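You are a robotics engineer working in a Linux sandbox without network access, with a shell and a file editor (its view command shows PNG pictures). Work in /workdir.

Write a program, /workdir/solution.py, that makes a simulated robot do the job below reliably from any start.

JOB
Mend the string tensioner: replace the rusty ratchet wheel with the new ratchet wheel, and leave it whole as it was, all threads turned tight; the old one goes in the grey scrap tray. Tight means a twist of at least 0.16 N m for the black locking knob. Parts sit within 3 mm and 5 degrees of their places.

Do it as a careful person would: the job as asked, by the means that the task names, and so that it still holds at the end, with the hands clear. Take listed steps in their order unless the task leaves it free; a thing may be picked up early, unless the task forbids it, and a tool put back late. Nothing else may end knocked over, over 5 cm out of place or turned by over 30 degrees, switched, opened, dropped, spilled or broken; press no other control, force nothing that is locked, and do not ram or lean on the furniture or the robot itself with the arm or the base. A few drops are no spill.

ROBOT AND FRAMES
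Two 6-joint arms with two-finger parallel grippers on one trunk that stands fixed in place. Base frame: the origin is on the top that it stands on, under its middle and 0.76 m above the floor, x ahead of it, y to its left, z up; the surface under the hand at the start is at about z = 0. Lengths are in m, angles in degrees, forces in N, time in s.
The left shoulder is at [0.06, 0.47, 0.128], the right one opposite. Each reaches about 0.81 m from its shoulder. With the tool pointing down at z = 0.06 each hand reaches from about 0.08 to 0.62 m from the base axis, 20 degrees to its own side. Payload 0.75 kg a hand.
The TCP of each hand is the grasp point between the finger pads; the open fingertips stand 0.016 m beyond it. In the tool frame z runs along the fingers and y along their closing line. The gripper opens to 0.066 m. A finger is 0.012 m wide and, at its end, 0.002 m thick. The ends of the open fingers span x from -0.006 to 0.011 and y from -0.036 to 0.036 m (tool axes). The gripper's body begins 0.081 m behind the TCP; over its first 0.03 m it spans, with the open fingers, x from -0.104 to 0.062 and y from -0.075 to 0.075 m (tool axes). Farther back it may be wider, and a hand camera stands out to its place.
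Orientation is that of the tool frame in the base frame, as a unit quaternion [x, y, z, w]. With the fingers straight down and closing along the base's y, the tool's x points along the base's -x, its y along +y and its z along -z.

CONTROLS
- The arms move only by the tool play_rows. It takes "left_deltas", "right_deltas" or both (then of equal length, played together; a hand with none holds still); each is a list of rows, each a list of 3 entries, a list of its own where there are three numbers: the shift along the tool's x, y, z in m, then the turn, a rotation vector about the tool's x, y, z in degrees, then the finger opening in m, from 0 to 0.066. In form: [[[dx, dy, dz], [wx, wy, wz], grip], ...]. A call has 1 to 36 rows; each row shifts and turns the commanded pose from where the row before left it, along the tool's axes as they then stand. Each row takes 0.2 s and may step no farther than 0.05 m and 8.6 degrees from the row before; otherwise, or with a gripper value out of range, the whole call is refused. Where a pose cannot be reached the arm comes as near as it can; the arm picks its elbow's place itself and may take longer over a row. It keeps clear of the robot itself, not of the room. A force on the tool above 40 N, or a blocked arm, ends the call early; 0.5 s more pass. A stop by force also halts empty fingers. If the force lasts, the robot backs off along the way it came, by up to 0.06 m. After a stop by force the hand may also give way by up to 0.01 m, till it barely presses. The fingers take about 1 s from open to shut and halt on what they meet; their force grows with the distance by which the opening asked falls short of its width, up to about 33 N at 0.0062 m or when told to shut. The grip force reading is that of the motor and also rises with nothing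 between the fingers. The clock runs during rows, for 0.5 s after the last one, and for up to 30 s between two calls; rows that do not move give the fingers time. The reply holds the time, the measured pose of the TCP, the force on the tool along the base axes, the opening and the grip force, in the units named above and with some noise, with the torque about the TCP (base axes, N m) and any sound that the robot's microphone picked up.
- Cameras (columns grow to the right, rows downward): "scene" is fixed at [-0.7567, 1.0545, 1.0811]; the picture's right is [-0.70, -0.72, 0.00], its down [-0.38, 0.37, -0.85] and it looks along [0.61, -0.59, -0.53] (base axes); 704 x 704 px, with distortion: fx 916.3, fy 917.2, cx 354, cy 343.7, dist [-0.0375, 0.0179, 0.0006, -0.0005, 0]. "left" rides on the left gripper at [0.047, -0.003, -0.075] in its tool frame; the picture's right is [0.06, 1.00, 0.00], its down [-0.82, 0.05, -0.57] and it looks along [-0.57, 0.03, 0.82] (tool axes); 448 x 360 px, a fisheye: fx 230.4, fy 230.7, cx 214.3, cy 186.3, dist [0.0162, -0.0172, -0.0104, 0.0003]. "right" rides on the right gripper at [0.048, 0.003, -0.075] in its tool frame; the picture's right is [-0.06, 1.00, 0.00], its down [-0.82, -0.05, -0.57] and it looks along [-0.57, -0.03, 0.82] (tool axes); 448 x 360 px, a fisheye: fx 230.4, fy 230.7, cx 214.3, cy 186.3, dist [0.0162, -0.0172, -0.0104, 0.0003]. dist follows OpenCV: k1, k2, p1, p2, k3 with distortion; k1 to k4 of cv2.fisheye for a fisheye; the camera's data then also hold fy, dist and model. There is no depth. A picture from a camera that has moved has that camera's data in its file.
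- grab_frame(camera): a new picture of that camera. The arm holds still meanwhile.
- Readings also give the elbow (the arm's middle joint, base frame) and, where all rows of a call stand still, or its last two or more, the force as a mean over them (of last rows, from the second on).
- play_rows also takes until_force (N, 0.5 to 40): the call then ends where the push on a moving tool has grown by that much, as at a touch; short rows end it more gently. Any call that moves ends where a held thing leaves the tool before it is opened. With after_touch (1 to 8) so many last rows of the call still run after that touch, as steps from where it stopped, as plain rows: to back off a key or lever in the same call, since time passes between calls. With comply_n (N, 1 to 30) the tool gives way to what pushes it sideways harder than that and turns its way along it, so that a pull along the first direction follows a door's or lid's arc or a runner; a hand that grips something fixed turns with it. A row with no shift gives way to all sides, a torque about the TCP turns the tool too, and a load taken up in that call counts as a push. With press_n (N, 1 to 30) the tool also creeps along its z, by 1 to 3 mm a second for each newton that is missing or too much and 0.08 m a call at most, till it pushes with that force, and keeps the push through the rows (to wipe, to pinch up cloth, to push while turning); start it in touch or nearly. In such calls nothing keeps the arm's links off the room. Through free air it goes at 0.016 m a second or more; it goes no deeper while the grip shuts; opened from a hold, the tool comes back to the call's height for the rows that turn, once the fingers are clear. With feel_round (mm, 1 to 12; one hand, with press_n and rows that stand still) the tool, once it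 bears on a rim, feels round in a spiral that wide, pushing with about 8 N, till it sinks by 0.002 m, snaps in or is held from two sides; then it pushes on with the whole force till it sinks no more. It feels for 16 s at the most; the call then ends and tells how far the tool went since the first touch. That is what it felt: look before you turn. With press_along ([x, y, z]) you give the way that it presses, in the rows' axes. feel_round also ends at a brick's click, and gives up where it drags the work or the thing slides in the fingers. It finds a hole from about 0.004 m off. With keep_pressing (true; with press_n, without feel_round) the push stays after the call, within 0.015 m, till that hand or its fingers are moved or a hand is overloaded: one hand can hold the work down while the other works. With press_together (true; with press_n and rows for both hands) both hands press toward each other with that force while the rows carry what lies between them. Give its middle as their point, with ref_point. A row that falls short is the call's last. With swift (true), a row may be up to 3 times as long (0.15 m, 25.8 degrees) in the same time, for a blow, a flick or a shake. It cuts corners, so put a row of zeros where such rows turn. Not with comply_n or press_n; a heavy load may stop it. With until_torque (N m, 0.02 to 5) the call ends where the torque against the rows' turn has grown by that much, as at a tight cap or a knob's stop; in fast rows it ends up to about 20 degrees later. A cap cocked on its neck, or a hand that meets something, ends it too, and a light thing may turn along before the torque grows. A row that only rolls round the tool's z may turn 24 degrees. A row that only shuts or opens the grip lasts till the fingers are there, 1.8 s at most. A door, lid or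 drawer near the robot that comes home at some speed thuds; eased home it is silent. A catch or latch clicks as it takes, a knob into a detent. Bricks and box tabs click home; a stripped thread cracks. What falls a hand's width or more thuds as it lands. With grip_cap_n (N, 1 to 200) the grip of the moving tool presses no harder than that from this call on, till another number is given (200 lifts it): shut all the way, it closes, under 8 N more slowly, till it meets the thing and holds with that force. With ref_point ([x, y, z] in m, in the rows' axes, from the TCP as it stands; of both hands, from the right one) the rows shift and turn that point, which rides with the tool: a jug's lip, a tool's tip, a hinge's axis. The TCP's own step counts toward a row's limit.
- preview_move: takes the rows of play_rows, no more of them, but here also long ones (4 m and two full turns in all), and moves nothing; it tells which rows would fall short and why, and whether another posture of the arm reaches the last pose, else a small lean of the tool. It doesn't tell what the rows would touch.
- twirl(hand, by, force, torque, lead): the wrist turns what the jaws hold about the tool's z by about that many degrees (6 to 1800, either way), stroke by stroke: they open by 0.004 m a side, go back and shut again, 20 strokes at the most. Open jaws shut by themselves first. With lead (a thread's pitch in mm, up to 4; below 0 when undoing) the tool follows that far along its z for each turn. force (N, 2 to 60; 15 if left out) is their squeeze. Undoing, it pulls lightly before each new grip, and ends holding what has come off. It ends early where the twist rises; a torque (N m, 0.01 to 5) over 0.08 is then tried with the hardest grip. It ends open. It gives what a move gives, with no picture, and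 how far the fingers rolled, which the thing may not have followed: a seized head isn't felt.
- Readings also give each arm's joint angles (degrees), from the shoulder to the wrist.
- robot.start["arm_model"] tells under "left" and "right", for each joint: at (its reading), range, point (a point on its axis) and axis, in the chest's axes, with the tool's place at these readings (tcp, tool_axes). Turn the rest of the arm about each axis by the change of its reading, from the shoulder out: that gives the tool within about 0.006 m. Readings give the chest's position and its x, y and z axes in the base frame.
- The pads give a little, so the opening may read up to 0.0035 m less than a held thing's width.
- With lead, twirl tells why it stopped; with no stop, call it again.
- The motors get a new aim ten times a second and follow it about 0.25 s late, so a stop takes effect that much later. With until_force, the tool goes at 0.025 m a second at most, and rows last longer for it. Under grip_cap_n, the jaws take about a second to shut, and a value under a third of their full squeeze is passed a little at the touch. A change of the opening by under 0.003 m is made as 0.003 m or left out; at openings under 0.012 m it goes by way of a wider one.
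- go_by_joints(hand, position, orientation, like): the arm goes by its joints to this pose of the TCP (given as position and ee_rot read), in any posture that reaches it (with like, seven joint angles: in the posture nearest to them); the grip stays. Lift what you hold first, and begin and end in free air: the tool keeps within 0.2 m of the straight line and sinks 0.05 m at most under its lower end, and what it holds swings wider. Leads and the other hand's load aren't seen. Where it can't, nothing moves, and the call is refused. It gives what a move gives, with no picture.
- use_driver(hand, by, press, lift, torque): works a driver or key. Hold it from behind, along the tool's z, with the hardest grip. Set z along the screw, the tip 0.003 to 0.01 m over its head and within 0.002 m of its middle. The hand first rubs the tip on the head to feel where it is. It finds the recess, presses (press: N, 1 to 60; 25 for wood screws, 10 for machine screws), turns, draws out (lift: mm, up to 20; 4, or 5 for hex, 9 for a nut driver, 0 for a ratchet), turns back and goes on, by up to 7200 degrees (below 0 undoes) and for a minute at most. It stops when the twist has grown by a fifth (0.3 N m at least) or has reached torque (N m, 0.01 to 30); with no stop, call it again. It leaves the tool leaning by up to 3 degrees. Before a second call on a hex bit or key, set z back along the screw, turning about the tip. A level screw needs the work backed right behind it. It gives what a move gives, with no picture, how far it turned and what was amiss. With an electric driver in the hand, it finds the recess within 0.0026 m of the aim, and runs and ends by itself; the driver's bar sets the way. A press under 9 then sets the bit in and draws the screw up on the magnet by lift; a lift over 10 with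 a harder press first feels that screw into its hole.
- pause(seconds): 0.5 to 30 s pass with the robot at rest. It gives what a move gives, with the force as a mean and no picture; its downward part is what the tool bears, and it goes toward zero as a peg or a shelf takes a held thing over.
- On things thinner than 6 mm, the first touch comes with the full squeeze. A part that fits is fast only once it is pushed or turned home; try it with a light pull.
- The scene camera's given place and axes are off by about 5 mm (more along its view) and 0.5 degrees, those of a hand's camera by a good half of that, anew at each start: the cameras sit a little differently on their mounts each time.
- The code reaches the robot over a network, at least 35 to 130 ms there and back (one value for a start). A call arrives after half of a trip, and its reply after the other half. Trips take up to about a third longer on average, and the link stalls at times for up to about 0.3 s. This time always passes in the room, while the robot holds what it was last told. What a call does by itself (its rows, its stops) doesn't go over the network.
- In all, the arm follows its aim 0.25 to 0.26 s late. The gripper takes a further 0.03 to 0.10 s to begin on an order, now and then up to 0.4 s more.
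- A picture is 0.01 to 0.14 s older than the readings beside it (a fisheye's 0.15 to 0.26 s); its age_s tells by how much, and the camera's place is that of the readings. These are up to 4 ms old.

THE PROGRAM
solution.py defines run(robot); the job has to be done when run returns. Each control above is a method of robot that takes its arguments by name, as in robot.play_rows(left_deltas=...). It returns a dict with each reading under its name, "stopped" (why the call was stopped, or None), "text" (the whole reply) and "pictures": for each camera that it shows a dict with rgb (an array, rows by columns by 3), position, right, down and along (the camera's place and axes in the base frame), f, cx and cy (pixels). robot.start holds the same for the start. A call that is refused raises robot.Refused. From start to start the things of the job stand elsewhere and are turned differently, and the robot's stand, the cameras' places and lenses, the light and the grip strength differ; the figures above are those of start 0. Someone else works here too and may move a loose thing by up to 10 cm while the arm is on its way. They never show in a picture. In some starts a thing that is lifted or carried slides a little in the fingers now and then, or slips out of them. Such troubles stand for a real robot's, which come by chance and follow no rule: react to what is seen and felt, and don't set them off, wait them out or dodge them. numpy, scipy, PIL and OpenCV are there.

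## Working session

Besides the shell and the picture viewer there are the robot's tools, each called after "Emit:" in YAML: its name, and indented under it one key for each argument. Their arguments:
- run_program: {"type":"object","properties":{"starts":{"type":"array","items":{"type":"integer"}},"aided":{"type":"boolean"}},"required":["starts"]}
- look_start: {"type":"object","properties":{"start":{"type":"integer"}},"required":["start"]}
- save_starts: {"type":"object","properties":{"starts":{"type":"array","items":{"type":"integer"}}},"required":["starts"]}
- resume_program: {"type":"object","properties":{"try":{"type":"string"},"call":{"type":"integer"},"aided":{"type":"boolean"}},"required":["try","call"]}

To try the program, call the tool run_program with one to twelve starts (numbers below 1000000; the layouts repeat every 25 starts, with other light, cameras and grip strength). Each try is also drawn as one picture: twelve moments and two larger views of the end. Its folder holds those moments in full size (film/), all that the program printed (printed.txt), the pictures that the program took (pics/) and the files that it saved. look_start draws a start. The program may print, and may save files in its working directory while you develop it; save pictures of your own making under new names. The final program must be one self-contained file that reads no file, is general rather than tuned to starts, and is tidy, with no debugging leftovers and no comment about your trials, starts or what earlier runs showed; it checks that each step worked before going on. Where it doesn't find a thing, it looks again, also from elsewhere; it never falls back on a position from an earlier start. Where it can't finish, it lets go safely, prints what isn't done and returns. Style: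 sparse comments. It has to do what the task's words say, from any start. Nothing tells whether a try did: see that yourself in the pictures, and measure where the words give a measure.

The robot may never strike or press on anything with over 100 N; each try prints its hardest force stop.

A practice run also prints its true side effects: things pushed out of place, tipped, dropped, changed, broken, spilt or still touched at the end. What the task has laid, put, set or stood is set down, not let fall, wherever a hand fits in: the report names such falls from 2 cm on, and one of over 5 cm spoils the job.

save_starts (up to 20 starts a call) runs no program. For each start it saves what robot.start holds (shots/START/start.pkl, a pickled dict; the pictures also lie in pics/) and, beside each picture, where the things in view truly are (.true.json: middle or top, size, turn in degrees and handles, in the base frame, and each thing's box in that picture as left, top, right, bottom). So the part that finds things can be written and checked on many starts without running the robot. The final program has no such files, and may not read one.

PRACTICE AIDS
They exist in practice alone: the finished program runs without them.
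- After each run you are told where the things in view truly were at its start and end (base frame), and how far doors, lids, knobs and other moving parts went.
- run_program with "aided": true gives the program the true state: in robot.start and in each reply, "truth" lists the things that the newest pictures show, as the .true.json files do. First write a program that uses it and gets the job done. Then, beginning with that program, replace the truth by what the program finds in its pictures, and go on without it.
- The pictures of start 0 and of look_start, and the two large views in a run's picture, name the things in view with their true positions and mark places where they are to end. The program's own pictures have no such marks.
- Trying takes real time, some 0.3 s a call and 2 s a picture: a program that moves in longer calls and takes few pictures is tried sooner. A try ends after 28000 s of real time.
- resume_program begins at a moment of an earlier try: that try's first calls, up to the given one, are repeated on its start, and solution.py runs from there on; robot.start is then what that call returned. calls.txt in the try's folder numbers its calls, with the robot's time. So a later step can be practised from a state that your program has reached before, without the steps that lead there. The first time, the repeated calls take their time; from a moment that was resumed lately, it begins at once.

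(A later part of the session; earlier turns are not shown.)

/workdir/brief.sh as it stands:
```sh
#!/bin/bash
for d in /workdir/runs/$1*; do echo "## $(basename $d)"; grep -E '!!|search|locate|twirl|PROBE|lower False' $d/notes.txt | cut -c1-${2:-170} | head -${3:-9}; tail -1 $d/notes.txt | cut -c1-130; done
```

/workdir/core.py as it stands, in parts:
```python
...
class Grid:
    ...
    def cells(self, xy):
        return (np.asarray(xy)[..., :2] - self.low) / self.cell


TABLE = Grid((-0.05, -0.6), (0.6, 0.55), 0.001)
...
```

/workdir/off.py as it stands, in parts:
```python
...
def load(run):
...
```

Emit:
run_program:
  starts: [75,76,77,78,79,80,81,82,83,84,85,86]
  aided: true

```text
start 75: the program ran to its end; ended at 783 s after 433 calls; force stops 0; side effects: none; picture: runs/026_start75/film.png
truly, at the start (base frame, m): tensioner base middle [0.29, -0.054, 0.061], turned -76.0 degrees; new ratchet wheel middle [0.217, 0.25, 0.016], turned 8.0 degrees; brass drum half middle [0.29, -0.054, 0.052], turned -76.0 degrees; blue drum half middle [0.29, -0.054, 0.066], turned -76.0 degrees; red hand wheel middle [0.29, -0.054, 0.098], turned -76.0 degrees; black locking knob middle [0.29, -0.054, 0.12], turned -76.0 degrees; rusty ratchet wheel middle [0.29, -0.054, 0.038], turned -76.0 degrees; winder scrap top [0.295, -0.33, 0.004], turned -114.0 degrees; grey scrap tray middle [0.295, -0.33, 0.016], turned -114.0 degrees; string hook middle [0.403, 0.603, 0.006], turned 96.0 degrees; stringing awl middle [0.396, 0.667, 0.006], turned 70.0 degrees; tensioner leaflet middle [0.536, -0.09, 0.133], turned -85.0 degrees; purple racket string middle [0.64, 0.457, 0.001]; spare part board middle [0.244, 0.222, 0.01], turned -98.0 degrees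; torn-off packet strip middle [0.614, 0.664, 0.0], its own corners [[0.663, 0.64, 0.0], [0.669, 0.658, 0.0], [0.565, 0.688, 0.0], [0.56, 0.67, 0.0]], 100% lying open; clipper lever middle [0.508, 0.772, 0.013], turned to -0.0 degrees (shut 0.0, open 16.0)
truly, at the end (base frame, m): tensioner base middle [0.29, -0.055, 0.061], turned -76.0 degrees; new ratchet wheel middle [0.289, -0.055, 0.038], turned 89.0 degrees; brass drum half middle [0.29, -0.055, 0.052], turned -35.0 degrees; blue drum half middle [0.29, -0.055, 0.066], turned -174.0 degrees; red hand wheel middle [0.289, -0.055, 0.098], turned -76.0 degrees; black locking knob middle [0.29, -0.055, 0.12], turned -16.0 degrees; rusty ratchet wheel middle [0.297, -0.327, 0.012], turned 156.0 degrees; winder scrap top [0.295, -0.33, 0.004], turned -114.0 degrees; grey scrap tray middle [0.295, -0.33, 0.016], turned -114.0 degrees; spare part board middle [0.244, 0.222, 0.01], turned -98.0 degrees; tensioner leaflet middle [0.536, -0.09, 0.133], turned -85.0 degrees
truly, parts that move: clipper lever turns from 0 (shut) to 16 (open) degrees: -0 at the start, -0 to -0 on the way, -0 at the end
Trying again: the brass drum half is not where it should be.
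done

start 76: the program ran to its end; ended at 881 s after 531 calls; force stops 0; side effects: none; picture: runs/026_start76/film.png
truly, at the start (base frame, m): tensioner base middle [0.191, -0.048, 0.061], turned -97.0 degrees; new ratchet wheel middle [0.123, 0.212, 0.015], turned 118.0 degrees; brass drum half middle [0.191, -0.048, 0.052], turned -97.0 degrees; blue drum half middle [0.191, -0.048, 0.066], turned -97.0 degrees; white nylon collar middle [0.191, -0.048, 0.081], turned -97.0 degrees; red hand wheel middle [0.191, -0.048, 0.098], turned -97.0 degrees; black locking knob middle [0.191, -0.048, 0.12], turned -97.0 degrees; rusty ratchet wheel middle [0.191, -0.048, 0.038], turned -97.0 degrees; winder scrap top [0.219, -0.352, 0.004], turned -58.0 degrees; grey scrap tray middle [0.219, -0.352, 0.016], turned -58.0 degrees; purple racket string middle [0.54, 0.457, 0.001]; string hook middle [0.303, 0.603, 0.006], turned 96.0 degrees; stringing awl middle [0.296, 0.667, 0.006], turned 70.0 degrees; torn-off packet strip middle [0.515, 0.664, 0.0], its own corners [[0.564, 0.639, 0.0], [0.569, 0.658, 0.0], [0.465, 0.688, 0.0], [0.46, 0.67, 0.0]], 100% lying open; green-grip racket middle [0.599, 0.344, 0.011], turned 86.0 degrees; clipper lever middle [0.408, 0.772, 0.013], turned to -0.0 degrees (shut 0.0, open 16.0)
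truly, at the end (base frame, m): tensioner base middle [0.191, -0.048, 0.061], turned -97.0 degrees; new ratchet wheel middle [0.191, -0.048, 0.038], turned 159.0 degrees; brass drum half middle [0.191, -0.049, 0.052], turned -89.0 degrees; blue drum half middle [0.192, -0.048, 0.066], turned -113.0 degrees; white nylon collar middle [0.191, -0.048, 0.081], turned -82.0 degrees; red hand wheel middle [0.191, -0.048, 0.098], turned -98.0 degrees; black locking knob middle [0.191, -0.048, 0.12], turned -125.0 degrees; rusty ratchet wheel middle [0.22, -0.35, 0.012], turned -149.0 degrees; winder scrap top [0.219, -0.352, 0.004], turned -58.0 degrees; grey scrap tray middle [0.219, -0.352, 0.016], turned -58.0 degrees; spare part board middle [0.169, 0.207, 0.01], turned -67.0 degrees; string hook middle [0.303, 0.603, 0.006], turned 96.0 degrees; stringing awl middle [0.296, 0.667, 0.006], turned 70.0 degrees; purple racket string middle [0.54, 0.457, 0.001]; tensioner leaflet middle [0.455, -0.048, 0.133], turned -92.0 degrees
truly, parts that move: clipper lever turns from 0 (shut) to 16 (open) degrees: -0 at the start, -0 to -0 on the way, -0 at the end
Trying again: the new ratchet wheel is not where it should be.
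Trying again: the blue drum half is not where it should be.
Trying again: the white nylon collar is held askew.
done

start 77: the program ran to its end; ended at 827 s after 480 calls; force stops 0; side effects: none; picture: runs/026_start77/film.png
truly, at the start (base frame, m): tensioner base middle [0.2, -0.021, 0.061], turned -57.0 degrees; new ratchet wheel middle [0.198, 0.234, 0.015], turned 53.0 degrees; brass drum half middle [0.2, -0.021, 0.052], turned -57.0 degrees; blue drum half middle [0.2, -0.021, 0.066], turned -57.0 degrees; white nylon collar middle [0.2, -0.021, 0.081], turned -57.0 degrees; red hand wheel middle [0.2, -0.021, 0.098], turned -57.0 degrees; black locking knob middle [0.2, -0.021, 0.12], turned -57.0 degrees; rusty ratchet wheel middle [0.2, -0.021, 0.038], turned -57.0 degrees; winder scrap top [0.235, -0.272, 0.004], turned -56.0 degrees; grey scrap tray middle [0.235, -0.272, 0.016], turned -56.0 degrees; tensioner leaflet middle [0.441, -0.108, 0.133], turned -90.0 degrees; string hook middle [0.303, 0.603, 0.006], turned 96.0 degrees; stringing awl middle [0.296, 0.667, 0.006], turned 70.0 degrees; purple racket string middle [0.54, 0.457, 0.001]; spare part board middle [0.141, 0.226, 0.01], turned -113.0 degrees; torn-off packet strip middle [0.514, 0.664, 0.0], its own corners [[0.563, 0.64, 0.0], [0.569, 0.658, 0.0], [0.465, 0.688, 0.0], [0.46, 0.67, 0.0]], 100% lying open
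truly, at the end (base frame, m): tensioner base middle [0.2, -0.021, 0.061], turned -57.0 degrees; new ratchet wheel middle [0.2, -0.021, 0.038], turned 1.0 degrees; brass drum half middle [0.199, -0.021, 0.052], turned -56.0 degrees; blue drum half middle [0.2, -0.021, 0.066], turned -63.0 degrees; white nylon collar middle [0.2, -0.021, 0.081], turned -57.0 degrees; red hand wheel middle [0.2, -0.021, 0.098], turned -64.0 degrees; black locking knob middle [0.2, -0.021, 0.12], turned -22.0 degrees; rusty ratchet wheel middle [0.236, -0.27, 0.012], turned -148.0 degrees; winder scrap top [0.235, -0.272, 0.004], turned -56.0 degrees; grey scrap tray middle [0.235, -0.272, 0.016], turned -56.0 degrees; spare part board middle [0.141, 0.226, 0.01], turned -113.0 degrees; string hook middle [0.303, 0.603, 0.006], turned 96.0 degrees; stringing awl middle [0.296, 0.667, 0.006], turned 70.0 degrees; tensioner leaflet middle [0.441, -0.108, 0.133], turned -90.0 degrees; purple racket string middle [0.54, 0.457, 0.001]
done

start 78: the program ran to its end; ended at 837 s after 477 calls; force stops 0; side effects: none; picture: runs/026_start78/film.png
truly, at the start (base frame, m): tensioner base middle [0.178, 0.022, 0.061], turned -106.0 degrees; new ratchet wheel middle [0.16, 0.214, 0.016], turned -70.0 degrees; brass drum half middle [0.178, 0.022, 0.052], turned -106.0 degrees; blue drum half middle [0.178, 0.022, 0.066], turned -106.0 degrees; white nylon collar middle [0.178, 0.022, 0.081], turned -106.0 degrees; red hand wheel middle [0.178, 0.022, 0.098], turned -106.0 degrees; black locking knob middle [0.178, 0.022, 0.12], turned -106.0 degrees; rusty ratchet wheel middle [0.178, 0.022, 0.038], turned -106.0 degrees; winder scrap top [0.264, -0.348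, 0.004], turned -110.0 degrees; tensioner leaflet middle [0.491, -0.186, 0.133], turned -99.0 degrees; spare part board middle [0.191, 0.208, 0.01], turned -94.0 degrees; grey scrap tray middle [0.264, -0.348, 0.016], turned -110.0 degrees
truly, at the end (base frame, m): tensioner base middle [0.178, 0.022, 0.061], turned -106.0 degrees; new ratchet wheel middle [0.178, 0.022, 0.038], turned -142.0 degrees; brass drum half middle [0.178, 0.022, 0.052], turned -97.0 degrees; blue drum half middle [0.178, 0.022, 0.066], turned -121.0 degrees; white nylon collar middle [0.178, 0.022, 0.081], turned -128.0 degrees; red hand wheel middle [0.178, 0.022, 0.098], turned -121.0 degrees; black locking knob middle [0.178, 0.022, 0.12], turned -136.0 degrees; rusty ratchet wheel middle [0.265, -0.346, 0.012], turned 160.0 degrees; winder scrap top [0.264, -0.348, 0.004], turned -110.0 degrees; grey scrap tray middle [0.264, -0.348, 0.016], turned -110.0 degrees; spare part board middle [0.191, 0.209, 0.01], turned -94.0 degrees; tensioner leaflet middle [0.491, -0.186, 0.133], turned -99.0 degrees; purple racket string middle [0.59, 0.457, 0.001]
done

start 79: the program ran to its end; ended at 965 s after 541 calls; force stops 0; side effects: none; picture: runs/026_start79/film.png
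truly, at the start (base frame, m): tensioner base middle [0.229, 0.041, 0.061], turned -119.0 degrees; new ratchet wheel middle [0.297, 0.283, 0.015], turned 126.0 degrees; brass drum half middle [0.229, 0.041, 0.052], turned -119.0 degrees; blue drum half middle [0.229, 0.041, 0.066], turned -119.0 degrees; white nylon collar middle [0.229, 0.041, 0.081], turned -119.0 degrees; red hand wheel middle [0.229, 0.041, 0.098], turned -119.0 degrees; black locking knob middle [0.229, 0.041, 0.12], turned -119.0 degrees; rusty ratchet wheel middle [0.229, 0.041, 0.038], turned -119.0 degrees; winder scrap top [0.343, -0.312, 0.004], turned -93.0 degrees; grey scrap tray middle [0.343, -0.312, 0.016], turned -93.0 degrees; tensioner leaflet middle [0.543, -0.074, 0.133], turned -93.0 degrees; spare part board middle [0.255, 0.25, 0.01], turned -99.0 degrees
truly, at the end (base frame, m): tensioner base middle [0.23, 0.041, 0.061], turned -119.0 degrees; new ratchet wheel middle [0.23, 0.041, 0.038], turned 107.0 degrees; brass drum half middle [0.23, 0.041, 0.052], turned -118.0 degrees; blue drum half middle [0.23, 0.041, 0.066], turned -162.0 degrees; white nylon collar middle [0.23, 0.041, 0.081], turned -48.0 degrees; red hand wheel middle [0.23, 0.041, 0.098], turned -119.0 degrees; black locking knob middle [0.23, 0.041, 0.12], turned 174.0 degrees; rusty ratchet wheel middle [0.344, -0.308, 0.012], turned 178.0 degrees; winder scrap top [0.343, -0.312, 0.004], turned -93.0 degrees; spare part board middle [0.255, 0.25, 0.01], turned -99.0 degrees; grey scrap tray middle [0.343, -0.312, 0.016], turned -93.0 degrees; string hook middle [0.403, 0.603, 0.006], turned 96.0 degrees; stringing awl middle [0.396, 0.667, 0.006], turned 70.0 degrees
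Trying again: the white nylon collar is not where it should be.
done

start 80: the program ran to its end; ended at 715 s after 406 calls; force stops 0; side effects: none; picture: runs/026_start80/film.png
truly, at the start (base frame, m): tensioner base middle [0.207, -0.035, 0.061], turned -145.0 degrees; new ratchet wheel middle [0.206, 0.229, 0.015], turned -122.0 degrees; brass drum half middle [0.207, -0.035, 0.052], turned -145.0 degrees; blue drum half middle [0.207, -0.035, 0.066], turned -145.0 degrees; white nylon collar middle [0.207, -0.035, 0.081], turned -145.0 degrees; red hand wheel middle [0.207, -0.035, 0.098], turned -145.0 degrees; black locking knob middle [0.207, -0.035, 0.12], turned -145.0 degrees; rusty ratchet wheel middle [0.207, -0.035, 0.038], turned -145.0 degrees; winder scrap top [0.311, -0.327, 0.004], turned -86.0 degrees; grey scrap tray middle [0.311, -0.327, 0.016], turned -86.0 degrees; string hook middle [0.403, 0.603, 0.006], turned 96.0 degrees; stringing awl middle [0.396, 0.667, 0.006], turned 70.0 degrees; purple racket string middle [0.64, 0.457, 0.001]; spare part board middle [0.261, 0.233, 0.01], turned -112.0 degrees; tensioner leaflet middle [0.524, -0.028, 0.133], turned -95.0 degrees; torn-off packet strip middle [0.615, 0.664, 0.0], its own corners [[0.664, 0.639, 0.0], [0.669, 0.658, 0.0], [0.565, 0.688, 0.0], [0.56, 0.67, 0.0]], 100% lying open
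truly, at the end (base frame, m): tensioner base middle [0.208, -0.036, 0.061], turned -145.0 degrees; new ratchet wheel middle [0.207, -0.036, 0.038], turned 117.0 degrees; brass drum half middle [0.208, -0.035, 0.052], turned -146.0 degrees; blue drum half middle [0.208, -0.035, 0.066], turned -146.0 degrees; white nylon collar middle [0.208, -0.036, 0.081], turned -143.0 degrees; red hand wheel middle [0.208, -0.036, 0.098], turned -151.0 degrees; black locking knob middle [0.208, -0.036, 0.12], turned -169.0 degrees; rusty ratchet wheel middle [0.312, -0.325, 0.012], turned -176.0 degrees; winder scrap top [0.311, -0.327, 0.004], turned -86.0 degrees; grey scrap tray middle [0.311, -0.327, 0.016], turned -86.0 degrees; spare part board middle [0.261, 0.233, 0.01], turned -112.0 degrees; string hook middle [0.403, 0.603, 0.006], turned 96.0 degrees; stringing awl middle [0.396, 0.667, 0.006], turned 70.0 degrees
done

start 81: the program ran to its end; ended at 750 s after 457 calls; force stops 0; side effects: none; picture: runs/026_start81/film.png
truly, at the start (base frame, m): tensioner base middle [0.164, -0.067, 0.061], turned -76.0 degrees; new ratchet wheel middle [0.227, 0.272, 0.015], turned -77.0 degrees; brass drum half middle [0.164, -0.066, 0.052], turned -76.0 degrees; blue drum half middle [0.164, -0.066, 0.066], turned -76.0 degrees; white nylon collar middle [0.164, -0.066, 0.081], turned -76.0 degrees; red hand wheel middle [0.164, -0.066, 0.098], turned -76.0 degrees; black locking knob middle [0.164, -0.067, 0.12], turned -76.0 degrees; rusty ratchet wheel middle [0.164, -0.066, 0.038], turned -76.0 degrees; winder scrap top [0.305, -0.309, 0.004], turned -91.0 degrees; grey scrap tray middle [0.305, -0.309, 0.016], turned -91.0 degrees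; string hook middle [0.403, 0.603, 0.006], turned 96.0 degrees; stringing awl middle [0.396, 0.667, 0.006], turned 70.0 degrees; spare part board middle [0.273, 0.266, 0.01], turned -67.0 degrees; tensioner leaflet middle [0.52, -0.156, 0.133], turned -89.0 degrees
truly, at the end (base frame, m): tensioner base middle [0.164, -0.067, 0.061], turned -75.0 degrees; new ratchet wheel middle [0.164, -0.067, 0.038], turned -105.0 degrees; brass drum half middle [0.164, -0.067, 0.052], turned -76.0 degrees; blue drum half middle [0.164, -0.067, 0.066], turned -76.0 degrees; white nylon collar middle [0.164, -0.067, 0.081], turned -83.0 degrees; red hand wheel middle [0.164, -0.067, 0.098], turned -76.0 degrees; black locking knob middle [0.164, -0.067, 0.12], turned -41.0 degrees; rusty ratchet wheel middle [0.306, -0.308, 0.012], turned 179.0 degrees; winder scrap top [0.305, -0.309, 0.004], turned -91.0 degrees; grey scrap tray middle [0.305, -0.309, 0.016], turned -91.0 degrees; spare part board middle [0.273, 0.266, 0.01], turned -67.0 degrees; string hook middle [0.403, 0.603, 0.006], turned 96.0 degrees; stringing awl middle [0.396, 0.667, 0.006], turned 70.0 degrees; tensioner leaflet middle [0.52, -0.156, 0.133], turned -89.0 degrees
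done

start 82: the program ran to its end; ended at 733 s after 419 calls; force stops 0; side effects: none; picture: runs/026_start82/film.png
truly, at the start (base frame, m): tensioner base middle [0.202, -0.097, 0.061], turned -101.0 degrees; new ratchet wheel middle [0.241, 0.255, 0.016], turned -43.0 degrees; brass drum half middle [0.202, -0.097, 0.052], turned -101.0 degrees; blue drum half middle [0.202, -0.097, 0.066], turned -101.0 degrees; white nylon collar middle [0.202, -0.097, 0.081], turned -101.0 degrees; red hand wheel middle [0.202, -0.097, 0.098], turned -101.0 degrees; black locking knob middle [0.202, -0.097, 0.12], turned -101.0 degrees; rusty ratchet wheel middle [0.202, -0.097, 0.038], turned -101.0 degrees; winder scrap top [0.299, -0.337, 0.004], turned -63.0 degrees; string hook middle [0.403, 0.603, 0.006], turned 96.0 degrees; grey scrap tray middle [0.299, -0.337, 0.016], turned -63.0 degrees; stringing awl middle [0.396, 0.667, 0.006], turned 70.0 degrees; purple racket string middle [0.64, 0.457, 0.001]; spare part board middle [0.212, 0.246, 0.01], turned -124.0 degrees; torn-off packet strip middle [0.614, 0.664, 0.0], its own corners [[0.663, 0.64, 0.0], [0.669, 0.658, 0.0], [0.565, 0.688, 0.0], [0.56, 0.67, 0.0]], 100% lying open; clipper lever middle [0.508, 0.772, 0.013], turned to -0.0 degrees (shut 0.0, open 16.0)
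truly, at the end (base frame, m): tensioner base middle [0.202, -0.097, 0.061], turned -101.0 degrees; new ratchet wheel middle [0.202, -0.096, 0.038], turned -161.0 degrees; brass drum half middle [0.202, -0.097, 0.052], turned -109.0 degrees; blue drum half middle [0.203, -0.096, 0.066], turned -97.0 degrees; white nylon collar middle [0.202, -0.097, 0.081], turned -122.0 degrees; red hand wheel middle [0.203, -0.097, 0.098], turned -102.0 degrees; black locking knob middle [0.202, -0.097, 0.12], turned -94.0 degrees; rusty ratchet wheel middle [0.299, -0.335, 0.012], turned -153.0 degrees; winder scrap top [0.299, -0.337, 0.004], turned -63.0 degrees; grey scrap tray middle [0.299, -0.337, 0.016], turned -63.0 degrees; spare part board middle [0.212, 0.246, 0.01], turned -124.0 degrees; string hook middle [0.403, 0.603, 0.006], turned 96.0 degrees; stringing awl middle [0.396, 0.667, 0.006], turned 70.0 degrees; tensioner leaflet middle [0.513, -0.095, 0.133], turned -91.0 degrees
truly, parts that move: clipper lever turns from 0 (shut) to 16 (open) degrees: -0 at the start, -0 to -0 on the way, -0 at the end
Trying again: the blue drum half is not where it should be.
done

start 83: the program ran to its end; ended at 834 s after 497 calls; force stops 0; side effects: none; picture: runs/026_start83/film.png
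truly, at the start (base frame, m): tensioner base middle [0.198, -0.084, 0.061], turned -38.0 degrees; new ratchet wheel middle [0.17, 0.236, 0.014], turned 33.0 degrees; brass drum half middle [0.198, -0.084, 0.052], turned -38.0 degrees; blue drum half middle [0.198, -0.084, 0.066], turned -38.0 degrees; white nylon collar middle [0.198, -0.084, 0.081], turned -38.0 degrees; red hand wheel middle [0.198, -0.084, 0.098], turned -38.0 degrees; black locking knob middle [0.198, -0.084, 0.12], turned -38.0 degrees; rusty ratchet wheel middle [0.198, -0.084, 0.038], turned -38.0 degrees; winder scrap top [0.196, -0.324, 0.004], turned -107.0 degrees; string hook middle [0.303, 0.553, 0.006], turned 96.0 degrees; grey scrap tray middle [0.196, -0.324, 0.016], turned -107.0 degrees; stringing awl middle [0.296, 0.617, 0.006], turned 70.0 degrees; purple racket string middle [0.54, 0.407, 0.001]; torn-off packet strip middle [0.515, 0.614, 0.0], its own corners [[0.564, 0.589, 0.0], [0.569, 0.608, 0.0], [0.465, 0.638, 0.0], [0.46, 0.62, 0.0]], 100% lying open; tensioner leaflet middle [0.436, -0.123, 0.133], turned -92.0 degrees; clipper lever middle [0.408, 0.722, 0.013], turned to -0.0 degrees (shut 0.0, open 16.0)
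truly, at the end (base frame, m): tensioner base middle [0.198, -0.084, 0.061], turned -38.0 degrees; new ratchet wheel middle [0.198, -0.084, 0.038], turned 88.0 degrees; brass drum half middle [0.197, -0.084, 0.052], turned -38.0 degrees; blue drum half middle [0.197, -0.084, 0.066], turned -89.0 degrees; white nylon collar middle [0.197, -0.084, 0.081], turned -37.0 degrees; red hand wheel middle [0.198, -0.084, 0.098], turned -39.0 degrees; black locking knob middle [0.198, -0.084, 0.12], turned 34.0 degrees; rusty ratchet wheel middle [0.196, -0.322, 0.012], turned 161.0 degrees; winder scrap top [0.196, -0.324, 0.004], turned -107.0 degrees; grey scrap tray middle [0.196, -0.324, 0.016], turned -107.0 degrees; spare part board middle [0.169, 0.184, 0.01], turned -96.0 degrees; tensioner leaflet middle [0.441, -0.124, 0.133], turned -91.0 degrees; purple racket string middle [0.54, 0.407, 0.001]
truly, parts that move: clipper lever turns from 0 (shut) to 16 (open) degrees: -0 at the start, -0 to -0 on the way, -0 at the end
Trying again: the rusty ratchet wheel is not where it should be.
Trying again: the blue drum half is not where it should be.
done

start 84: the program ran to its end; ended at 790 s after 444 calls; force stops 0; side effects: none; picture: runs/026_start84/film.png
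truly, at the start (base frame, m): tensioner base middle [0.23, -0.052, 0.061], turned -63.0 degrees; new ratchet wheel middle [0.218, 0.247, 0.015], turned 39.0 degrees; brass drum half middle [0.23, -0.052, 0.052], turned -63.0 degrees; blue drum half middle [0.23, -0.052, 0.066], turned -63.0 degrees; white nylon collar middle [0.23, -0.052, 0.081], turned -63.0 degrees; red hand wheel middle [0.23, -0.052, 0.098], turned -63.0 degrees; black locking knob middle [0.23, -0.052, 0.12], turned -63.0 degrees; rusty ratchet wheel middle [0.23, -0.052, 0.038], turned -63.0 degrees; winder scrap top [0.315, -0.302, 0.004], turned -78.0 degrees; grey scrap tray middle [0.315, -0.302, 0.016], turned -78.0 degrees; string hook middle [0.403, 0.603, 0.006], turned 96.0 degrees; stringing awl middle [0.396, 0.667, 0.006], turned 70.0 degrees; tensioner leaflet middle [0.535, -0.148, 0.133], turned -84.0 degrees; purple racket string middle [0.64, 0.457, 0.001]; spare part board middle [0.256, 0.265, 0.01], turned -67.0 degrees; torn-off packet strip middle [0.614, 0.664, 0.0], its own corners [[0.663, 0.64, 0.0], [0.669, 0.658, 0.0], [0.565, 0.688, 0.0], [0.56, 0.67, 0.0]], 100% lying open
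truly, at the end (base frame, m): tensioner base middle [0.229, -0.053, 0.061], turned -62.0 degrees; new ratchet wheel middle [0.229, -0.053, 0.038], turned -17.0 degrees; brass drum half middle [0.229, -0.053, 0.052], turned -62.0 degrees; blue drum half middle [0.229, -0.053, 0.066], turned -61.0 degrees; white nylon collar middle [0.229, -0.053, 0.081], turned -43.0 degrees; red hand wheel middle [0.229, -0.053, 0.098], turned -64.0 degrees; black locking knob middle [0.229, -0.053, 0.12], turned -10.0 degrees; rusty ratchet wheel middle [0.316, -0.301, 0.012], turned -168.0 degrees; winder scrap top [0.315, -0.302, 0.004], turned -78.0 degrees; spare part board middle [0.256, 0.265, 0.01], turned -67.0 degrees; grey scrap tray middle [0.315, -0.302, 0.016], turned -78.0 degrees; string hook middle [0.403, 0.603, 0.006], turned 96.0 degrees; stringing awl middle [0.396, 0.667, 0.006], turned 70.0 degrees; tensioner leaflet middle [0.535, -0.148, 0.133], turned -84.0 degrees
done

start 85: the program ran to its end; ended at 720 s after 432 calls; force stops 0; side effects: none; picture: runs/026_start85/film.png
truly, at the start (base frame, m): tensioner base middle [0.25, -0.099, 0.061], turned -96.0 degrees; new ratchet wheel middle [0.217, 0.254, 0.016], turned 103.0 degrees; brass drum half middle [0.25, -0.099, 0.052], turned -96.0 degrees; blue drum half middle [0.25, -0.099, 0.066], turned -96.0 degrees; white nylon collar middle [0.25, -0.099, 0.081], turned -96.0 degrees; red hand wheel middle [0.25, -0.099, 0.098], turned -96.0 degrees; black locking knob middle [0.25, -0.099, 0.12], turned -96.0 degrees; rusty ratchet wheel middle [0.25, -0.099, 0.038], turned -96.0 degrees; winder scrap top [0.3, -0.324, 0.004], turned -75.0 degrees; grey scrap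 tray middle [0.3, -0.324, 0.016], turned -75.0 degrees; string hook middle [0.403, 0.603, 0.006], turned 96.0 degrees; stringing awl middle [0.396, 0.667, 0.006], turned 70.0 degrees; spare part board middle [0.25, 0.234, 0.01], turned -75.0 degrees; tensioner leaflet middle [0.513, -0.076, 0.133], turned -93.0 degrees
truly, at the end (base frame, m): tensioner base middle [0.25, -0.099, 0.061], turned -96.0 degrees; new ratchet wheel middle [0.25, -0.098, 0.038], turned 121.0 degrees; brass drum half middle [0.25, -0.098, 0.052], turned -108.0 degrees; blue drum half middle [0.25, -0.098, 0.066], turned -105.0 degrees; white nylon collar middle [0.25, -0.098, 0.081], turned -89.0 degrees; red hand wheel middle [0.25, -0.098, 0.098], turned -97.0 degrees; black locking knob middle [0.25, -0.099, 0.12], turned -75.0 degrees; rusty ratchet wheel middle [0.302, -0.323, 0.012], turned -164.0 degrees; winder scrap top [0.3, -0.324, 0.004], turned -75.0 degrees; grey scrap tray middle [0.3, -0.324, 0.016], turned -75.0 degrees; spare part board middle [0.25, 0.234, 0.01], turned -75.0 degrees; string hook middle [0.403, 0.603, 0.006], turned 96.0 degrees; stringing awl middle [0.396, 0.667, 0.006], turned 70.0 degrees; tensioner leaflet middle [0.513, -0.076, 0.133], turned -93.0 degrees
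done

start 86: the program ran to its end; ended at 722 s after 424 calls; force stops 0; side effects: none; picture: runs/026_start86/film.png
truly, at the start (base frame, m): tensioner base middle [0.246, -0.001, 0.061], turned -100.0 degrees; new ratchet wheel middle [0.245, 0.28, 0.014], turned -2.0 degrees; brass drum half middle [0.246, -0.001, 0.052], turned -100.0 degrees; blue drum half middle [0.246, -0.001, 0.066], turned -100.0 degrees; white nylon collar middle [0.246, -0.001, 0.081], turned -100.0 degrees; red hand wheel middle [0.246, -0.001, 0.098], turned -100.0 degrees; black locking knob middle [0.246, -0.001, 0.12], turned -100.0 degrees; rusty ratchet wheel middle [0.246, -0.001, 0.038], turned -100.0 degrees; winder scrap top [0.24, -0.3, 0.004], turned -77.0 degrees; grey scrap tray middle [0.24, -0.3, 0.016], turned -77.0 degrees; tensioner leaflet middle [0.475, -0.072, 0.133], turned -95.0 degrees; spare part board middle [0.207, 0.228, 0.01], turned -74.0 degrees
truly, at the end (base frame, m): tensioner base middle [0.246, -0.001, 0.061], turned -100.0 degrees; new ratchet wheel middle [0.245, -0.001, 0.038], turned -100.0 degrees; brass drum half middle [0.246, -0.001, 0.052], turned -102.0 degrees; blue drum half middle [0.246, -0.001, 0.066], turned -101.0 degrees; white nylon collar middle [0.245, -0.001, 0.081], turned -82.0 degrees; red hand wheel middle [0.246, -0.001, 0.098], turned -106.0 degrees; black locking knob middle [0.246, -0.001, 0.12], turned -86.0 degrees; rusty ratchet wheel middle [0.241, -0.299, 0.012], turned -168.0 degrees; winder scrap top [0.24, -0.3, 0.004], turned -77.0 degrees; grey scrap tray middle [0.24, -0.3, 0.016], turned -77.0 degrees; spare part board middle [0.207, 0.228, 0.01], turned -74.0 degrees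; string hook middle [0.353, 0.603, 0.006], turned 96.0 degrees; stringing awl middle [0.346, 0.667, 0.006], turned 70.0 degrees; tensioner leaflet middle [0.481, -0.072, 0.133], turned -94.0 degrees; purple racket string middle [0.59, 0.457, 0.001]
Trying again: the new ratchet wheel is not where it should be.
done
```

```bash
cd /workdir && ./brief.sh 026 150 12
```

```text
## 026_start75
222   410 !! refit the brass drum half is not where it should be q 0.00
240   446 search brass drum half [119.9 -302.7 13.8] T[125.0 -303.0 7.0] t0
428   773 PROBE 0.17:T:0.0 0.21:T:1.0 0.25:-:21.0 0.30:-:45.0
428   773 PROBE 0.17:T:0.0 0.21:T:1.0 0.25:-:21.0 0.30:-:45.0
## 026_start76
203   353 !! refit the new ratchet wheel is not where it should be q 0.32
221   389 search new ratchet wheel [110.4 215.8 23.0] T[123.0 212.0 15.0] t0
283   494 !! refit the blue drum half is not where it should be q 0.00
300   526 search blue drum half [322.9 -345.8 15.5] T[326.0 -353.0 7.0] t0
342   586 !! enter the white nylon collar is held askew q 0.74
526   872 PROBE 0.17:T:0.0 0.21:T:1.0 0.25:T:1.0 0.30:-:22.0
526   872 PROBE 0.17:T:0.0 0.21:T:1.0 0.25:T:1.0 0.30:-:22.0
## 026_start77
475   818 PROBE 0.17:T:1.0 0.21:T:2.0 0.25:T:4.0 0.30:-:28.0
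475   818 PROBE 0.17:T:1.0 0.21:T:2.0 0.25:T:4.0 0.30:-:28.0
## 026_start78
165   310 lower False off [-1.2 0.4 5.6] F [ 0. -0.  5.]
472   827 PROBE 0.17:T:1.0 0.21:T:2.0 0.25:T:4.0 0.30:-:29.0
472   827 PROBE 0.17:T:1.0 0.21:T:2.0 0.25:T:4.0 0.30:-:29.0
## 026_start79
324   587 !! refit the white nylon collar is not where it should be q 0.10
342   624 search white nylon collar [85.5 253.2 16.3] T[88.0 252.0 8.0] t0
536   955 PROBE 0.17:T:1.0 0.21:T:2.0 0.25:T:4.0 0.30:-:29.0
536   955 PROBE 0.17:T:1.0 0.21:T:2.0 0.25:T:4.0 0.30:-:29.0
## 026_start80
401   706 PROBE 0.17:T:1.0 0.21:T:2.0 0.25:T:5.0 0.30:-:-329.0
401   706 PROBE 0.17:T:1.0 0.21:T:2.0 0.25:T:5.0 0.30:-:-329.0
## 026_start81
452   741 PROBE 0.17:T:1.0 0.21:T:2.0 0.25:T:4.0 0.30:-:28.0
452   741 PROBE 0.17:T:1.0 0.21:T:2.0 0.25:T:4.0 0.30:-:28.0
## 026_start82
140   263 !! check_hold the blue drum half is not where it should be q 0.81
157   299 search blue drum half [298.3 -204.1 14.7] T[298.0 -214.0 7.0] t0
414   723 PROBE 0.17:T:0.0 0.21:T:0.0 0.25:T:1.0 0.30:-:23.0
414   723 PROBE 0.17:T:0.0 0.21:T:0.0 0.25:T:1.0 0.30:-:23.0
## 026_start83
177   319 !! check_hold the rusty ratchet wheel is not where it should be q 0.54
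185   334 search rusty ratchet wheel [199.0 -87.0 44.6] T[197.0 -83.0 38.0] t0
283   495 !! check_hold the blue drum half is not where it should be q 0.86
300   529 search blue drum half [310.1 -209.1 14.5] T[310.0 -205.0 7.0] t0
492   825 PROBE 0.17:T:1.0 0.21:T:2.0 0.25:T:4.0 0.30:-:28.0
492   825 PROBE 0.17:T:1.0 0.21:T:2.0 0.25:T:4.0 0.30:-:28.0
## 026_start84
439   780 PROBE 0.17:T:0.0 0.21:T:0.0 0.25:T:0.0 0.30:-:22.0
439   780 PROBE 0.17:T:0.0 0.21:T:0.0 0.25:T:0.0 0.30:-:22.0
## 026_start85
427   711 PROBE 0.17:T:1.0 0.21:T:2.0 0.25:T:4.0 0.30:-:26.0
427   711 PROBE 0.17:T:1.0 0.21:T:2.0 0.25:T:4.0 0.30:-:26.0
## 026_start86
209   369 !! check_hold the new ratchet wheel is not where it should be q 0.59
219   391 search new ratchet wheel [240.4 2.9 44.6] T[246.0 -1.0 38.0] t0
419   712 PROBE 0.17:T:1.0 0.21:T:3.0 0.25:T:4.0 0.30:-:28.0
419   712 PROBE 0.17:T:1.0 0.21:T:3.0 0.25:T:4.0 0.30:-:28.0
```

```bash
cd /workdir && cat > an42.py <<'E'
import pickle,sys,glob,numpy as np
for d in sorted(glob.glob('runs/02[2346]_*')):
    try: start,log=pickle.load(open(d+'/log.pkl','rb'))
    except Exception as e: print(d,e); continue
    last=None; out=[]
    for i,r in enumerate([start]+[x[2] for x in log]):
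        for x in r.get('truth',[]) or []:
            if x['name']=='tensioner leaflet':
                c=np.array(x['centre'])
                if last is None: out.append('%s size %s'%(c,x.get('size')))
                elif np.abs(c-last).max()>0.0015: out.append('@%d(prev %d) %s'%(i,li,c))
                last=c; li=i
    if len(out)>1: print(d,*out)
E
python3 an42.py
```

```text
runs/022_start1 [ 0.434 -0.052  0.133] size [0.42, 0.193, 0.265] @182(prev 181) [ 0.436 -0.052  0.133] @185(prev 184) [ 0.439 -0.051  0.133]
runs/022_start12 [ 0.434 -0.091  0.133] size [0.42, 0.193, 0.265] @113(prev 112) [ 0.436 -0.09   0.133] @116(prev 115) [ 0.438 -0.091  0.133]
runs/023_start47 [ 0.422 -0.142  0.133] size [0.42, 0.193, 0.265] @144(prev 143) [ 0.424 -0.142  0.133] @147(prev 146) [ 0.426 -0.142  0.133] @151(prev 150) [ 0.429 -0.142  0.133] @157(prev 156) [ 0.433 -0.142  0.133] @160(prev 159) [ 0.435 -0.142  0.133]
runs/024_start57 [ 0.512 -0.095  0.133] size [0.42, 0.193, 0.265] @164(prev 163) [ 0.514 -0.095  0.133] @167(prev 166) [ 0.518 -0.095  0.133]
runs/024_start62 [ 0.434 -0.091  0.133] size [0.42, 0.193, 0.265] @107(prev 106) [ 0.437 -0.09   0.133] @110(prev 109) [ 0.439 -0.091  0.133] @127(prev 126) [ 0.441 -0.092  0.133]
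runs/026_start76 [ 0.434 -0.052  0.133] size [0.42, 0.193, 0.265] @164(prev 163) [ 0.438 -0.052  0.133] @167(prev 166) [ 0.44  -0.051  0.133] @170(prev 169) [ 0.443 -0.051  0.133] @260(prev 259) [ 0.45  -0.05   0.133] @358(prev 357) [ 0.453 -0.049  0.133]
runs/026_start83 [ 0.436 -0.123  0.133] size [0.42, 0.193, 0.265] @143(prev 142) [ 0.44  -0.124  0.133]
runs/026_start86 [ 0.475 -0.072  0.133] size [0.42, 0.193, 0.265] @224(prev 223) [ 0.48  -0.072  0.133]
```

```bash
cd /workdir && sed -n '/^1[5-7][0-9] /p;/^25[0-9] /p;/^26[0-2] /p;/^35[0-9] /p' runs/026_start76/notes.txt | cut -c1-190; cat calls.py; python3 calls.py 026_start76 158 172
```

```text
150   275 refit blue drum [302.5 -289.5 14.2] tilt [0.0 0.0] moved 0.4 q 0.71 T[305.0 -297.0 7.0] t0
150   275 persist ===== 4 blue drum half T[305.0 -297.0 7.0] t0
153   281 refit brass dru [183.0 -42.7 58.8] tilt [0.0 0.0] moved 0.2 q 0.54 T[191.0 -48.0 52.0] t0
156   285 refit brass dru [183.4 -42.4 58.5] tilt [0.0 0.0] moved 0.7 q 0.60 T[191.0 -48.0 52.0] t0
156   285 reach_round right [1.2 0.4 2.3] pitch -0
162   296 in_hand brass dru [302.9 -148.3 56.2] held [1.3 0.0 0.0] tilt [0.6 -0.1] w 47.4 F [-0. -0.  2.] q 0.60 T[309.0 -156.0 48.0] t0
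165   300 send in row 5 (he force on the tool changed [307.8 -142.7 42.4] F [-1.  0.  3.]
168   304 send in row 5 (he force on the tool changed [307.7 -140.5 35.7] F [-1. -1.  3.]
171   307 send in row 6 (he force on the tool changed [307.0 -139.1 28.2] F [-1.  0.  3.]
173   310 lower True off [-0.2 7.2 10.2] F [-5.  2. 13.]
176   313 refit brass dru [301.5 -140.4 20.8] tilt [7.1 -2.6] moved 2.3 q 0.41 T[308.0 -148.0 7.0] t0
176   313 persist ===== 5 brass drum half T[308.0 -148.0 7.0] t0
179   318 refit rusty rat [183.0 -42.3 44.2] tilt [0.0 0.0] moved 0.9 q 0.50 T[191.0 -48.0 38.0] t0
251   442 refit brass dru [302.5 -140.7 13.8] tilt [0.0 0.0] moved 1.1 q 0.61 T[308.0 -148.0 7.0] t0
254   446 send in row 9 (he force on the tool changed [305.4 -136.2 27.4] F [-2. -1.  4.]
255   448 lower True off [1.3 6.0 8.0] F [-4.  1. 12.]
256   448 refit brass dru [303.0 -140.4 12.7] tilt [0.0 0.0] moved 1.2 q 0.58 T[308.0 -148.0 7.0] t0
259   452 send in row 7 (he force on the tool changed [305.4 -140.7 26.8] F [-2. -0.  4.]
261   455 send in row 5 (he force on the tool changed [306.8 -137.7 19.9] F [-2. -0.  5.]
262   456 lower True off [0.6 5.6 7.7] F [-3.  2. 10.]
351   600 refit white nyl [317.5 -124.3 16.2] tilt [0.0 0.0] moved 0.4 q 0.83 T[324.0 -132.0 8.0] t0
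351   600 recover ok
354   602 refit white nyl [317.3 -124.4 17.2] tilt [0.0 0.0] moved 1.0 q 0.80 T[324.0 -132.0 8.0] t0
357   606 send in row 9 (he force on the tool changed [319.0 -122.0 28.9] F [-1. -1.  4.]
358   608 lower True off [0.4 2.1 6.5] F [-4. -1.  9.]
359   608 refit white nyl [317.0 -124.4 16.8] tilt [0.0 0.0] moved 0.5 q 0.85 T[324.0 -132.0 8.0] t0
import sys,glob,pickle,numpy as np
np.set_printoptions(precision=1,suppress=True,linewidth=200)
d=glob.glob('runs/'+sys.argv[1])[0];st,log=pickle.load(open(d+'/log.pkl','rb'))
h=sys.argv[4] if len(sys.argv)>4 else 'right'
for n in range(int(sys.argv[2]),min(int(sys.argv[3]),len(log))+1):
    name,k,r=log[n-1]
    if name=='grab_frame': print(n,'pic');continue
    rows=k.get('right_deltas',k.get('left_deltas',[]))
    print(n,name[:5],len(rows),'dz %.1f'%(sum(x[0][2] for x in rows)*1000),{a:b for a,b in k.items() if 'deltas' not in a and a not in('position','orientation')} or '','t',r['time'],np.array(r[h+'_position'])*1000,np.array(r[h+'_wrist_force']),'w %.1f'%(r[h+'_gripper_width']*1000),(r['stopped'] or '')[:60])
158 play_ 4 dz 0.0  t 288.2 [194.2 -41.1  61. ] [-1.1 -0.9  4.2] w 47.4 
159 play_ 11 dz -123.1  t 291.0 [194.6 -43.  162.7] [-0.5 -1.6 -7.2] w 47.4 
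160 play_ 17 dz 131.7  t 295.0 [ 315.7 -152.    59.4] [0.3 0.6 1.1] w 47.4 
161 go_by 0 dz 0.0 {'hand': 'right', 'like': [52.7, 16.4, 0.0, 101.4, -3.4, 62.1, 31.2]} t 295.8 [ 315.4 -152.6   57.9] [-0.5 -0.1  1.5] w 47.4 
162 pic
163 play_ 5 dz 8.2  t 297.4 [ 316.1 -150.6   51.8] [-0.1  2.1  6.5] w 47.4 
164 play_ 10 dz 34.9 {'until_force': 8} t 299.0 [ 316.1 -148.    40.9] [-1.5 -0.5 -2.9] w 47.4 stopped in row 5 (right hand): the force on the tool changed
165 go_by 0 dz 0.0 {'hand': 'right', 'like': [53.0, 18.1, 0.0, 102.9, -3.7, 57.8, 31.5]} t 299.8 [ 316.1 -148.1   40.8] [-1.   0.2  3.3] w 47.4 
166 play_ 4 dz 0.0  t 301.2 [ 315.9 -148.2   40.2] [-1.2 -0.4  3.8] w 47.4 
167 play_ 8 dz 24.3 {'until_force': 11} t 302.7 [ 316.1 -145.4   34.2] [-1.7 -1.7 -2. ] w 47.4 stopped in row 5 (right hand): the force on the tool changed
168 go_by 0 dz 0.0 {'hand': 'right', 'like': [53.3, 18.7, 0.0, 103.5, -3.8, 56.0, 31.6]} t 303.5 [ 315.9 -145.7   34.1] [-1.1 -0.9  2.8] w 47.4 
169 play_ 4 dz 0.0  t 304.8 [ 315.3 -145.7   33.8] [-1.8  0.3  3.3] w 47.4 
170 play_ 6 dz 17.6 {'until_force': 13} t 306.5 [ 315.2 -144.    26.6] [-0.4 -0.8 -3. ] w 47.4 stopped in row 6 (right hand): the force on the tool changed
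171 go_by 0 dz 0.0 {'hand': 'right', 'like': [53.4, 19.5, 0.0, 103.8, -3.6, 54.8, 31.6]} t 307.3 [ 315.1 -144.2   26.5] [-0.8  0.   2.7] w 47.4 
172 play_ 4 dz 0.0  t 308.6 [ 314.7 -144.4   26.2] [-1.2 -1.1  2.8] w 47.4 
```

View /workdir/runs/026_start76/film.png

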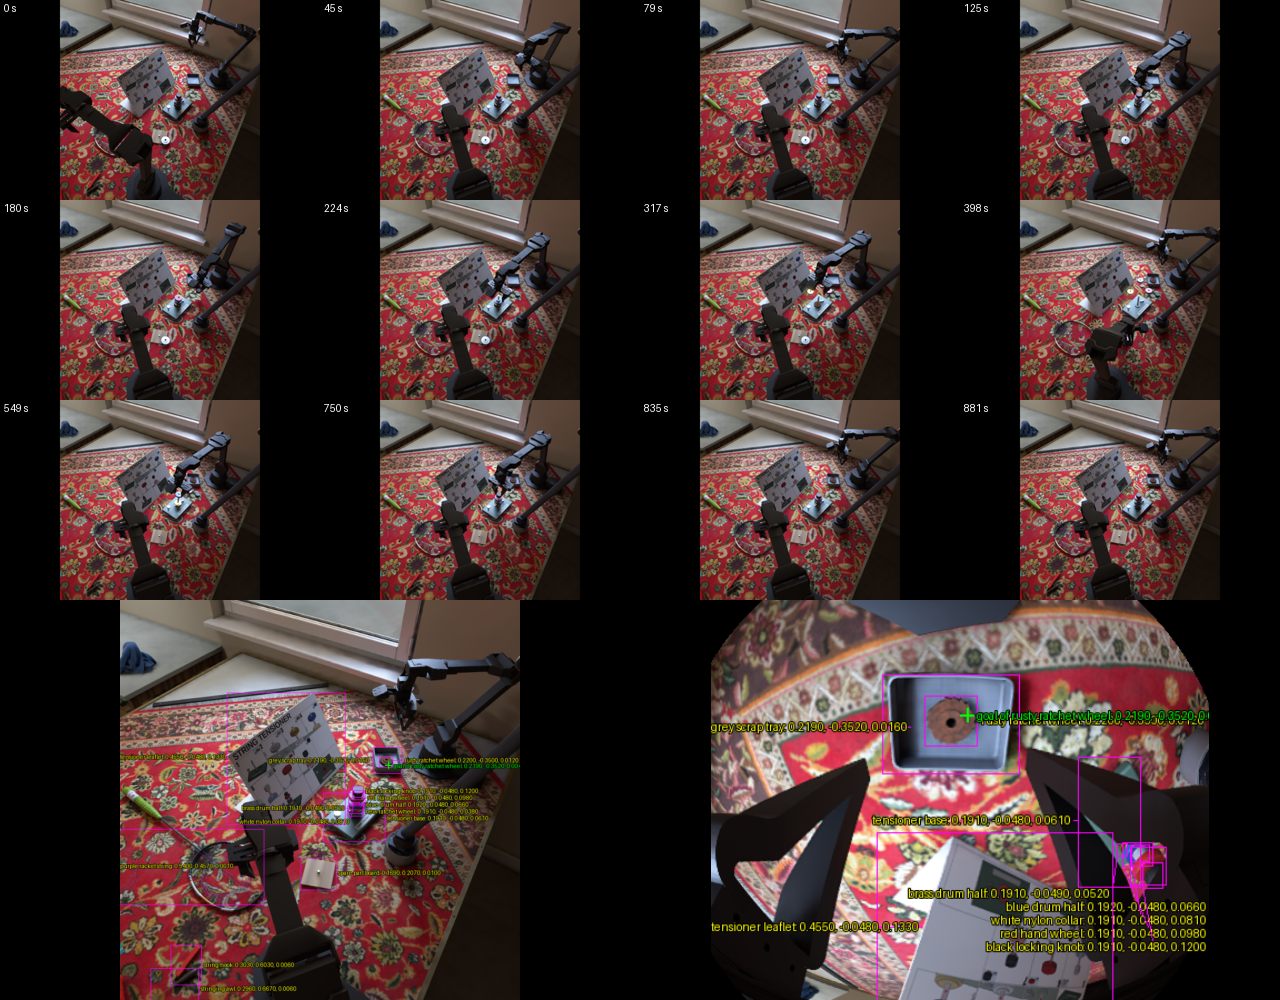

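```bash
cd /workdir && cat off.py && cat > an43.py <<'E'
import pickle,sys,glob,numpy as np,cv2
from core import *
tiles=[]
for d in sorted(glob.glob('runs/026_*')):
    S=pickle.load(open(sorted(glob.glob(d+'/state_*.pkl'))[0],'rb'))
    start,log=pickle.load(open(d+'/log.pkl','rb'))
    T={}
    for r in [start]+[x[2] for x in log[:60]]:
        for x in r.get('truth',[]) or []: T.setdefault(x['name'],x)
    im=np.dstack([S['bare']*200]*3).astype(np.uint8).copy()
    for n,c in (('tensioner leaflet',(0,0,255)),('grey scrap tray',(0,255,0)),('tensioner base',(255,0,0))):
        x=T.get(n)
        if not x: continue
        a=np.radians(x['yaw']); R=np.array([[np.cos(a),-np.sin(a)],[np.sin(a),np.cos(a)]])
        pts=np.array(x['centre'][:2])+(np.array([[1,1],[1,-1],[-1,-1],[-1,1]])*np.array(x['size'][:2])/2)@R.T
        cv2.polylines(im,[TABLE.cells(pts).astype(np.int32)],True,c,3)
    tiles.append(cv2.resize(im,None,fx=0.36,fy=0.36,interpolation=cv2.INTER_AREA))
print(T['tensioner leaflet'])
cv2.imwrite('v/a.png',np.vstack([np.hstack(tiles[:6]),np.hstack(tiles[6:])]))
E
python3 an43.py
python3 - <<'E'
import json,glob
L=[]
for f in sorted(glob.glob('/workdir/shots/*/pics/*.true.json')):
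    for x in json.load(open(f)) if isinstance(json.load(open(f)),list) else json.load(open(f)).get('things',[]):
        if x['name']=='tensioner leaflet': L.append((f.split('/')[3],tuple(x['centre']),x['yaw'],tuple(x['size'])))
for l in sorted(set(L),key=lambda l:int(l[0])): print(l)
E
```

```text
import pickle,glob,numpy as np,cv2,time
from core import *
np.set_printoptions(precision=2,suppress=True,linewidth=200)
class Fake:
    def __init__(s,st): s.start=st
def load(run):
    d=(glob.glob(f'/workdir/runs/{run}')+glob.glob(f'/workdir/runs/{run}*'))[0]
    st,log=pickle.load(open(d+'/log.pkl','rb'))
    arms={h:Arm(Fake(st),h) for h in ('left','right')}
    V=[];truth={}
    for n,(name,k,r) in enumerate(log):
        for x in r.get('truth',[]) or []: truth[x['name']]=x
        if 'time' in r:
            for a in arms.values(): a.read(r)
        if name=='grab_frame' and k['camera']!='scene':
            v=View(r['pictures'][k['camera']],arms[k['camera']]);v.n=n+1;v.truth=dict(truth);V.append(v)
    return arms,V,st,log
def save(ims,out='/workdir/v/a.png',cols=None):
    ims=[np.clip(i,0,255).astype(np.uint8) for i in ims]
    ims=[i if i.ndim==3 else np.dstack([i]*3) for i in ims]
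    cols=cols or len(ims);h=max(i.shape[0] for i in ims);w=max(i.shape[1] for i in ims)
    W=np.zeros((h*((len(ims)+cols-1)//cols),w*cols,3),np.uint8)
    for k,i in enumerate(ims): W[k//cols*h:k//cols*h+i.shape[0],k%cols*w:k%cols*w+i.shape[1]]=i
    cv2.imwrite(out,W[...,::-1])

def views_of(run):
    """All views of a job run with the run's own calibration (from state pickle or recomputed)."""
    arms,V,st,log=load(run)
    d=(glob.glob(f'/workdir/runs/{run}')+glob.glob(f'/workdir/runs/{run}*'))[0]
    f=sorted(glob.glob(d+'/state_*.pkl'))
    if f:
        S=pickle.load(open(f[0],'rb'))
        for h in arms: arms[h].errors=S['errors'][h]
    else:
        for h in arms: calibrate(arms[h],[v for v in V if v.arm is arms[h]][:9])
    for v in V: v.place(v.arm.errors)
    # offset from the true frame to each arm's frame, by the knob
    knob=make_parts()[-1];off={}
    for h in arms:
        vs=[v for v in V if v.arm is arms[h]][7:9];c=np.array(vs[-1].truth['black locking knob']['centre'])
        best=max((knob.fit(vs,at(c[:2]+[dx,dy],.133),LEVEL,[.003,.003,.001,0,0,0]) for dx in(-.01,0,.01) for dy in (-.01,0,.01)),key=lambda f:f[2])
        off[h]=at(best[0]-c,0)
    for v in V: v.off=off[v.arm.side]
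    return arms,V,st,log
{'name': 'tensioner leaflet', 'centre': [0.475, -0.072, 0.133], 'size': [0.42, 0.193, 0.265], 'yaw': -95.0, 'tilt': 0, 'foot_top_z': [0.0, 0.265]}
('1', (0.434, -0.052, 0.133), -94.0, (0.42, 0.193, 0.265))
('2', (0.441, -0.108, 0.133), -90.0, (0.42, 0.193, 0.265))
('3', (0.491, -0.186, 0.133), -99.0, (0.42, 0.193, 0.265))
('4', (0.543, -0.074, 0.133), -93.0, (0.42, 0.193, 0.265))
('5', (0.525, -0.027, 0.133), -95.0, (0.42, 0.193, 0.265))
('6', (0.52, -0.155, 0.133), -89.0, (0.42, 0.193, 0.265))
('8', (0.436, -0.123, 0.133), -92.0, (0.42, 0.193, 0.265))
('9', (0.535, -0.148, 0.133), -84.0, (0.42, 0.193, 0.265))
('10', (0.513, -0.075, 0.133), -93.0, (0.42, 0.193, 0.265))
('11', (0.475, -0.072, 0.133), -95.0, (0.42, 0.193, 0.265))
('14', (0.524, -0.069, 0.133), -90.0, (0.42, 0.193, 0.265))
('15', (0.389, -0.145, 0.133), -88.0, (0.42, 0.193, 0.265))
('16', (0.455, -0.209, 0.133), -89.0, (0.42, 0.193, 0.265))
('17', (0.587, -0.086, 0.133), -82.0, (0.42, 0.193, 0.265))
('18', (0.538, -0.195, 0.133), -88.0, (0.42, 0.193, 0.265))
('19', (0.513, -0.025, 0.133), -88.0, (0.42, 0.193, 0.265))
('20', (0.542, -0.142, 0.133), -80.0, (0.42, 0.193, 0.265))
('22', (0.422, -0.142, 0.133), -86.0, (0.42, 0.193, 0.265))
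('23', (0.542, -0.125, 0.133), -88.0, (0.42, 0.193, 0.265))
('25', (0.536, -0.091, 0.133), -85.0, (0.42, 0.193, 0.265))
('27', (0.441, -0.108, 0.133), -90.0, (0.42, 0.193, 0.265))
('28', (0.491, -0.186, 0.133), -99.0, (0.42, 0.193, 0.265))
('29', (0.544, -0.074, 0.133), -93.0, (0.42, 0.193, 0.265))
('30', (0.524, -0.028, 0.133), -95.0, (0.42, 0.193, 0.265))
('31', (0.52, -0.155, 0.133), -89.0, (0.42, 0.193, 0.265))
('32', (0.511, -0.096, 0.133), -92.0, (0.42, 0.193, 0.265))
('34', (0.535, -0.148, 0.133), -84.0, (0.42, 0.193, 0.265))
('36', (0.475, -0.072, 0.133), -95.0, (0.42, 0.193, 0.265))
('38', (0.56, -0.119, 0.133), -88.0, (0.42, 0.193, 0.265))
('39', (0.524, -0.069, 0.133), -90.0, (0.42, 0.193, 0.265))
```

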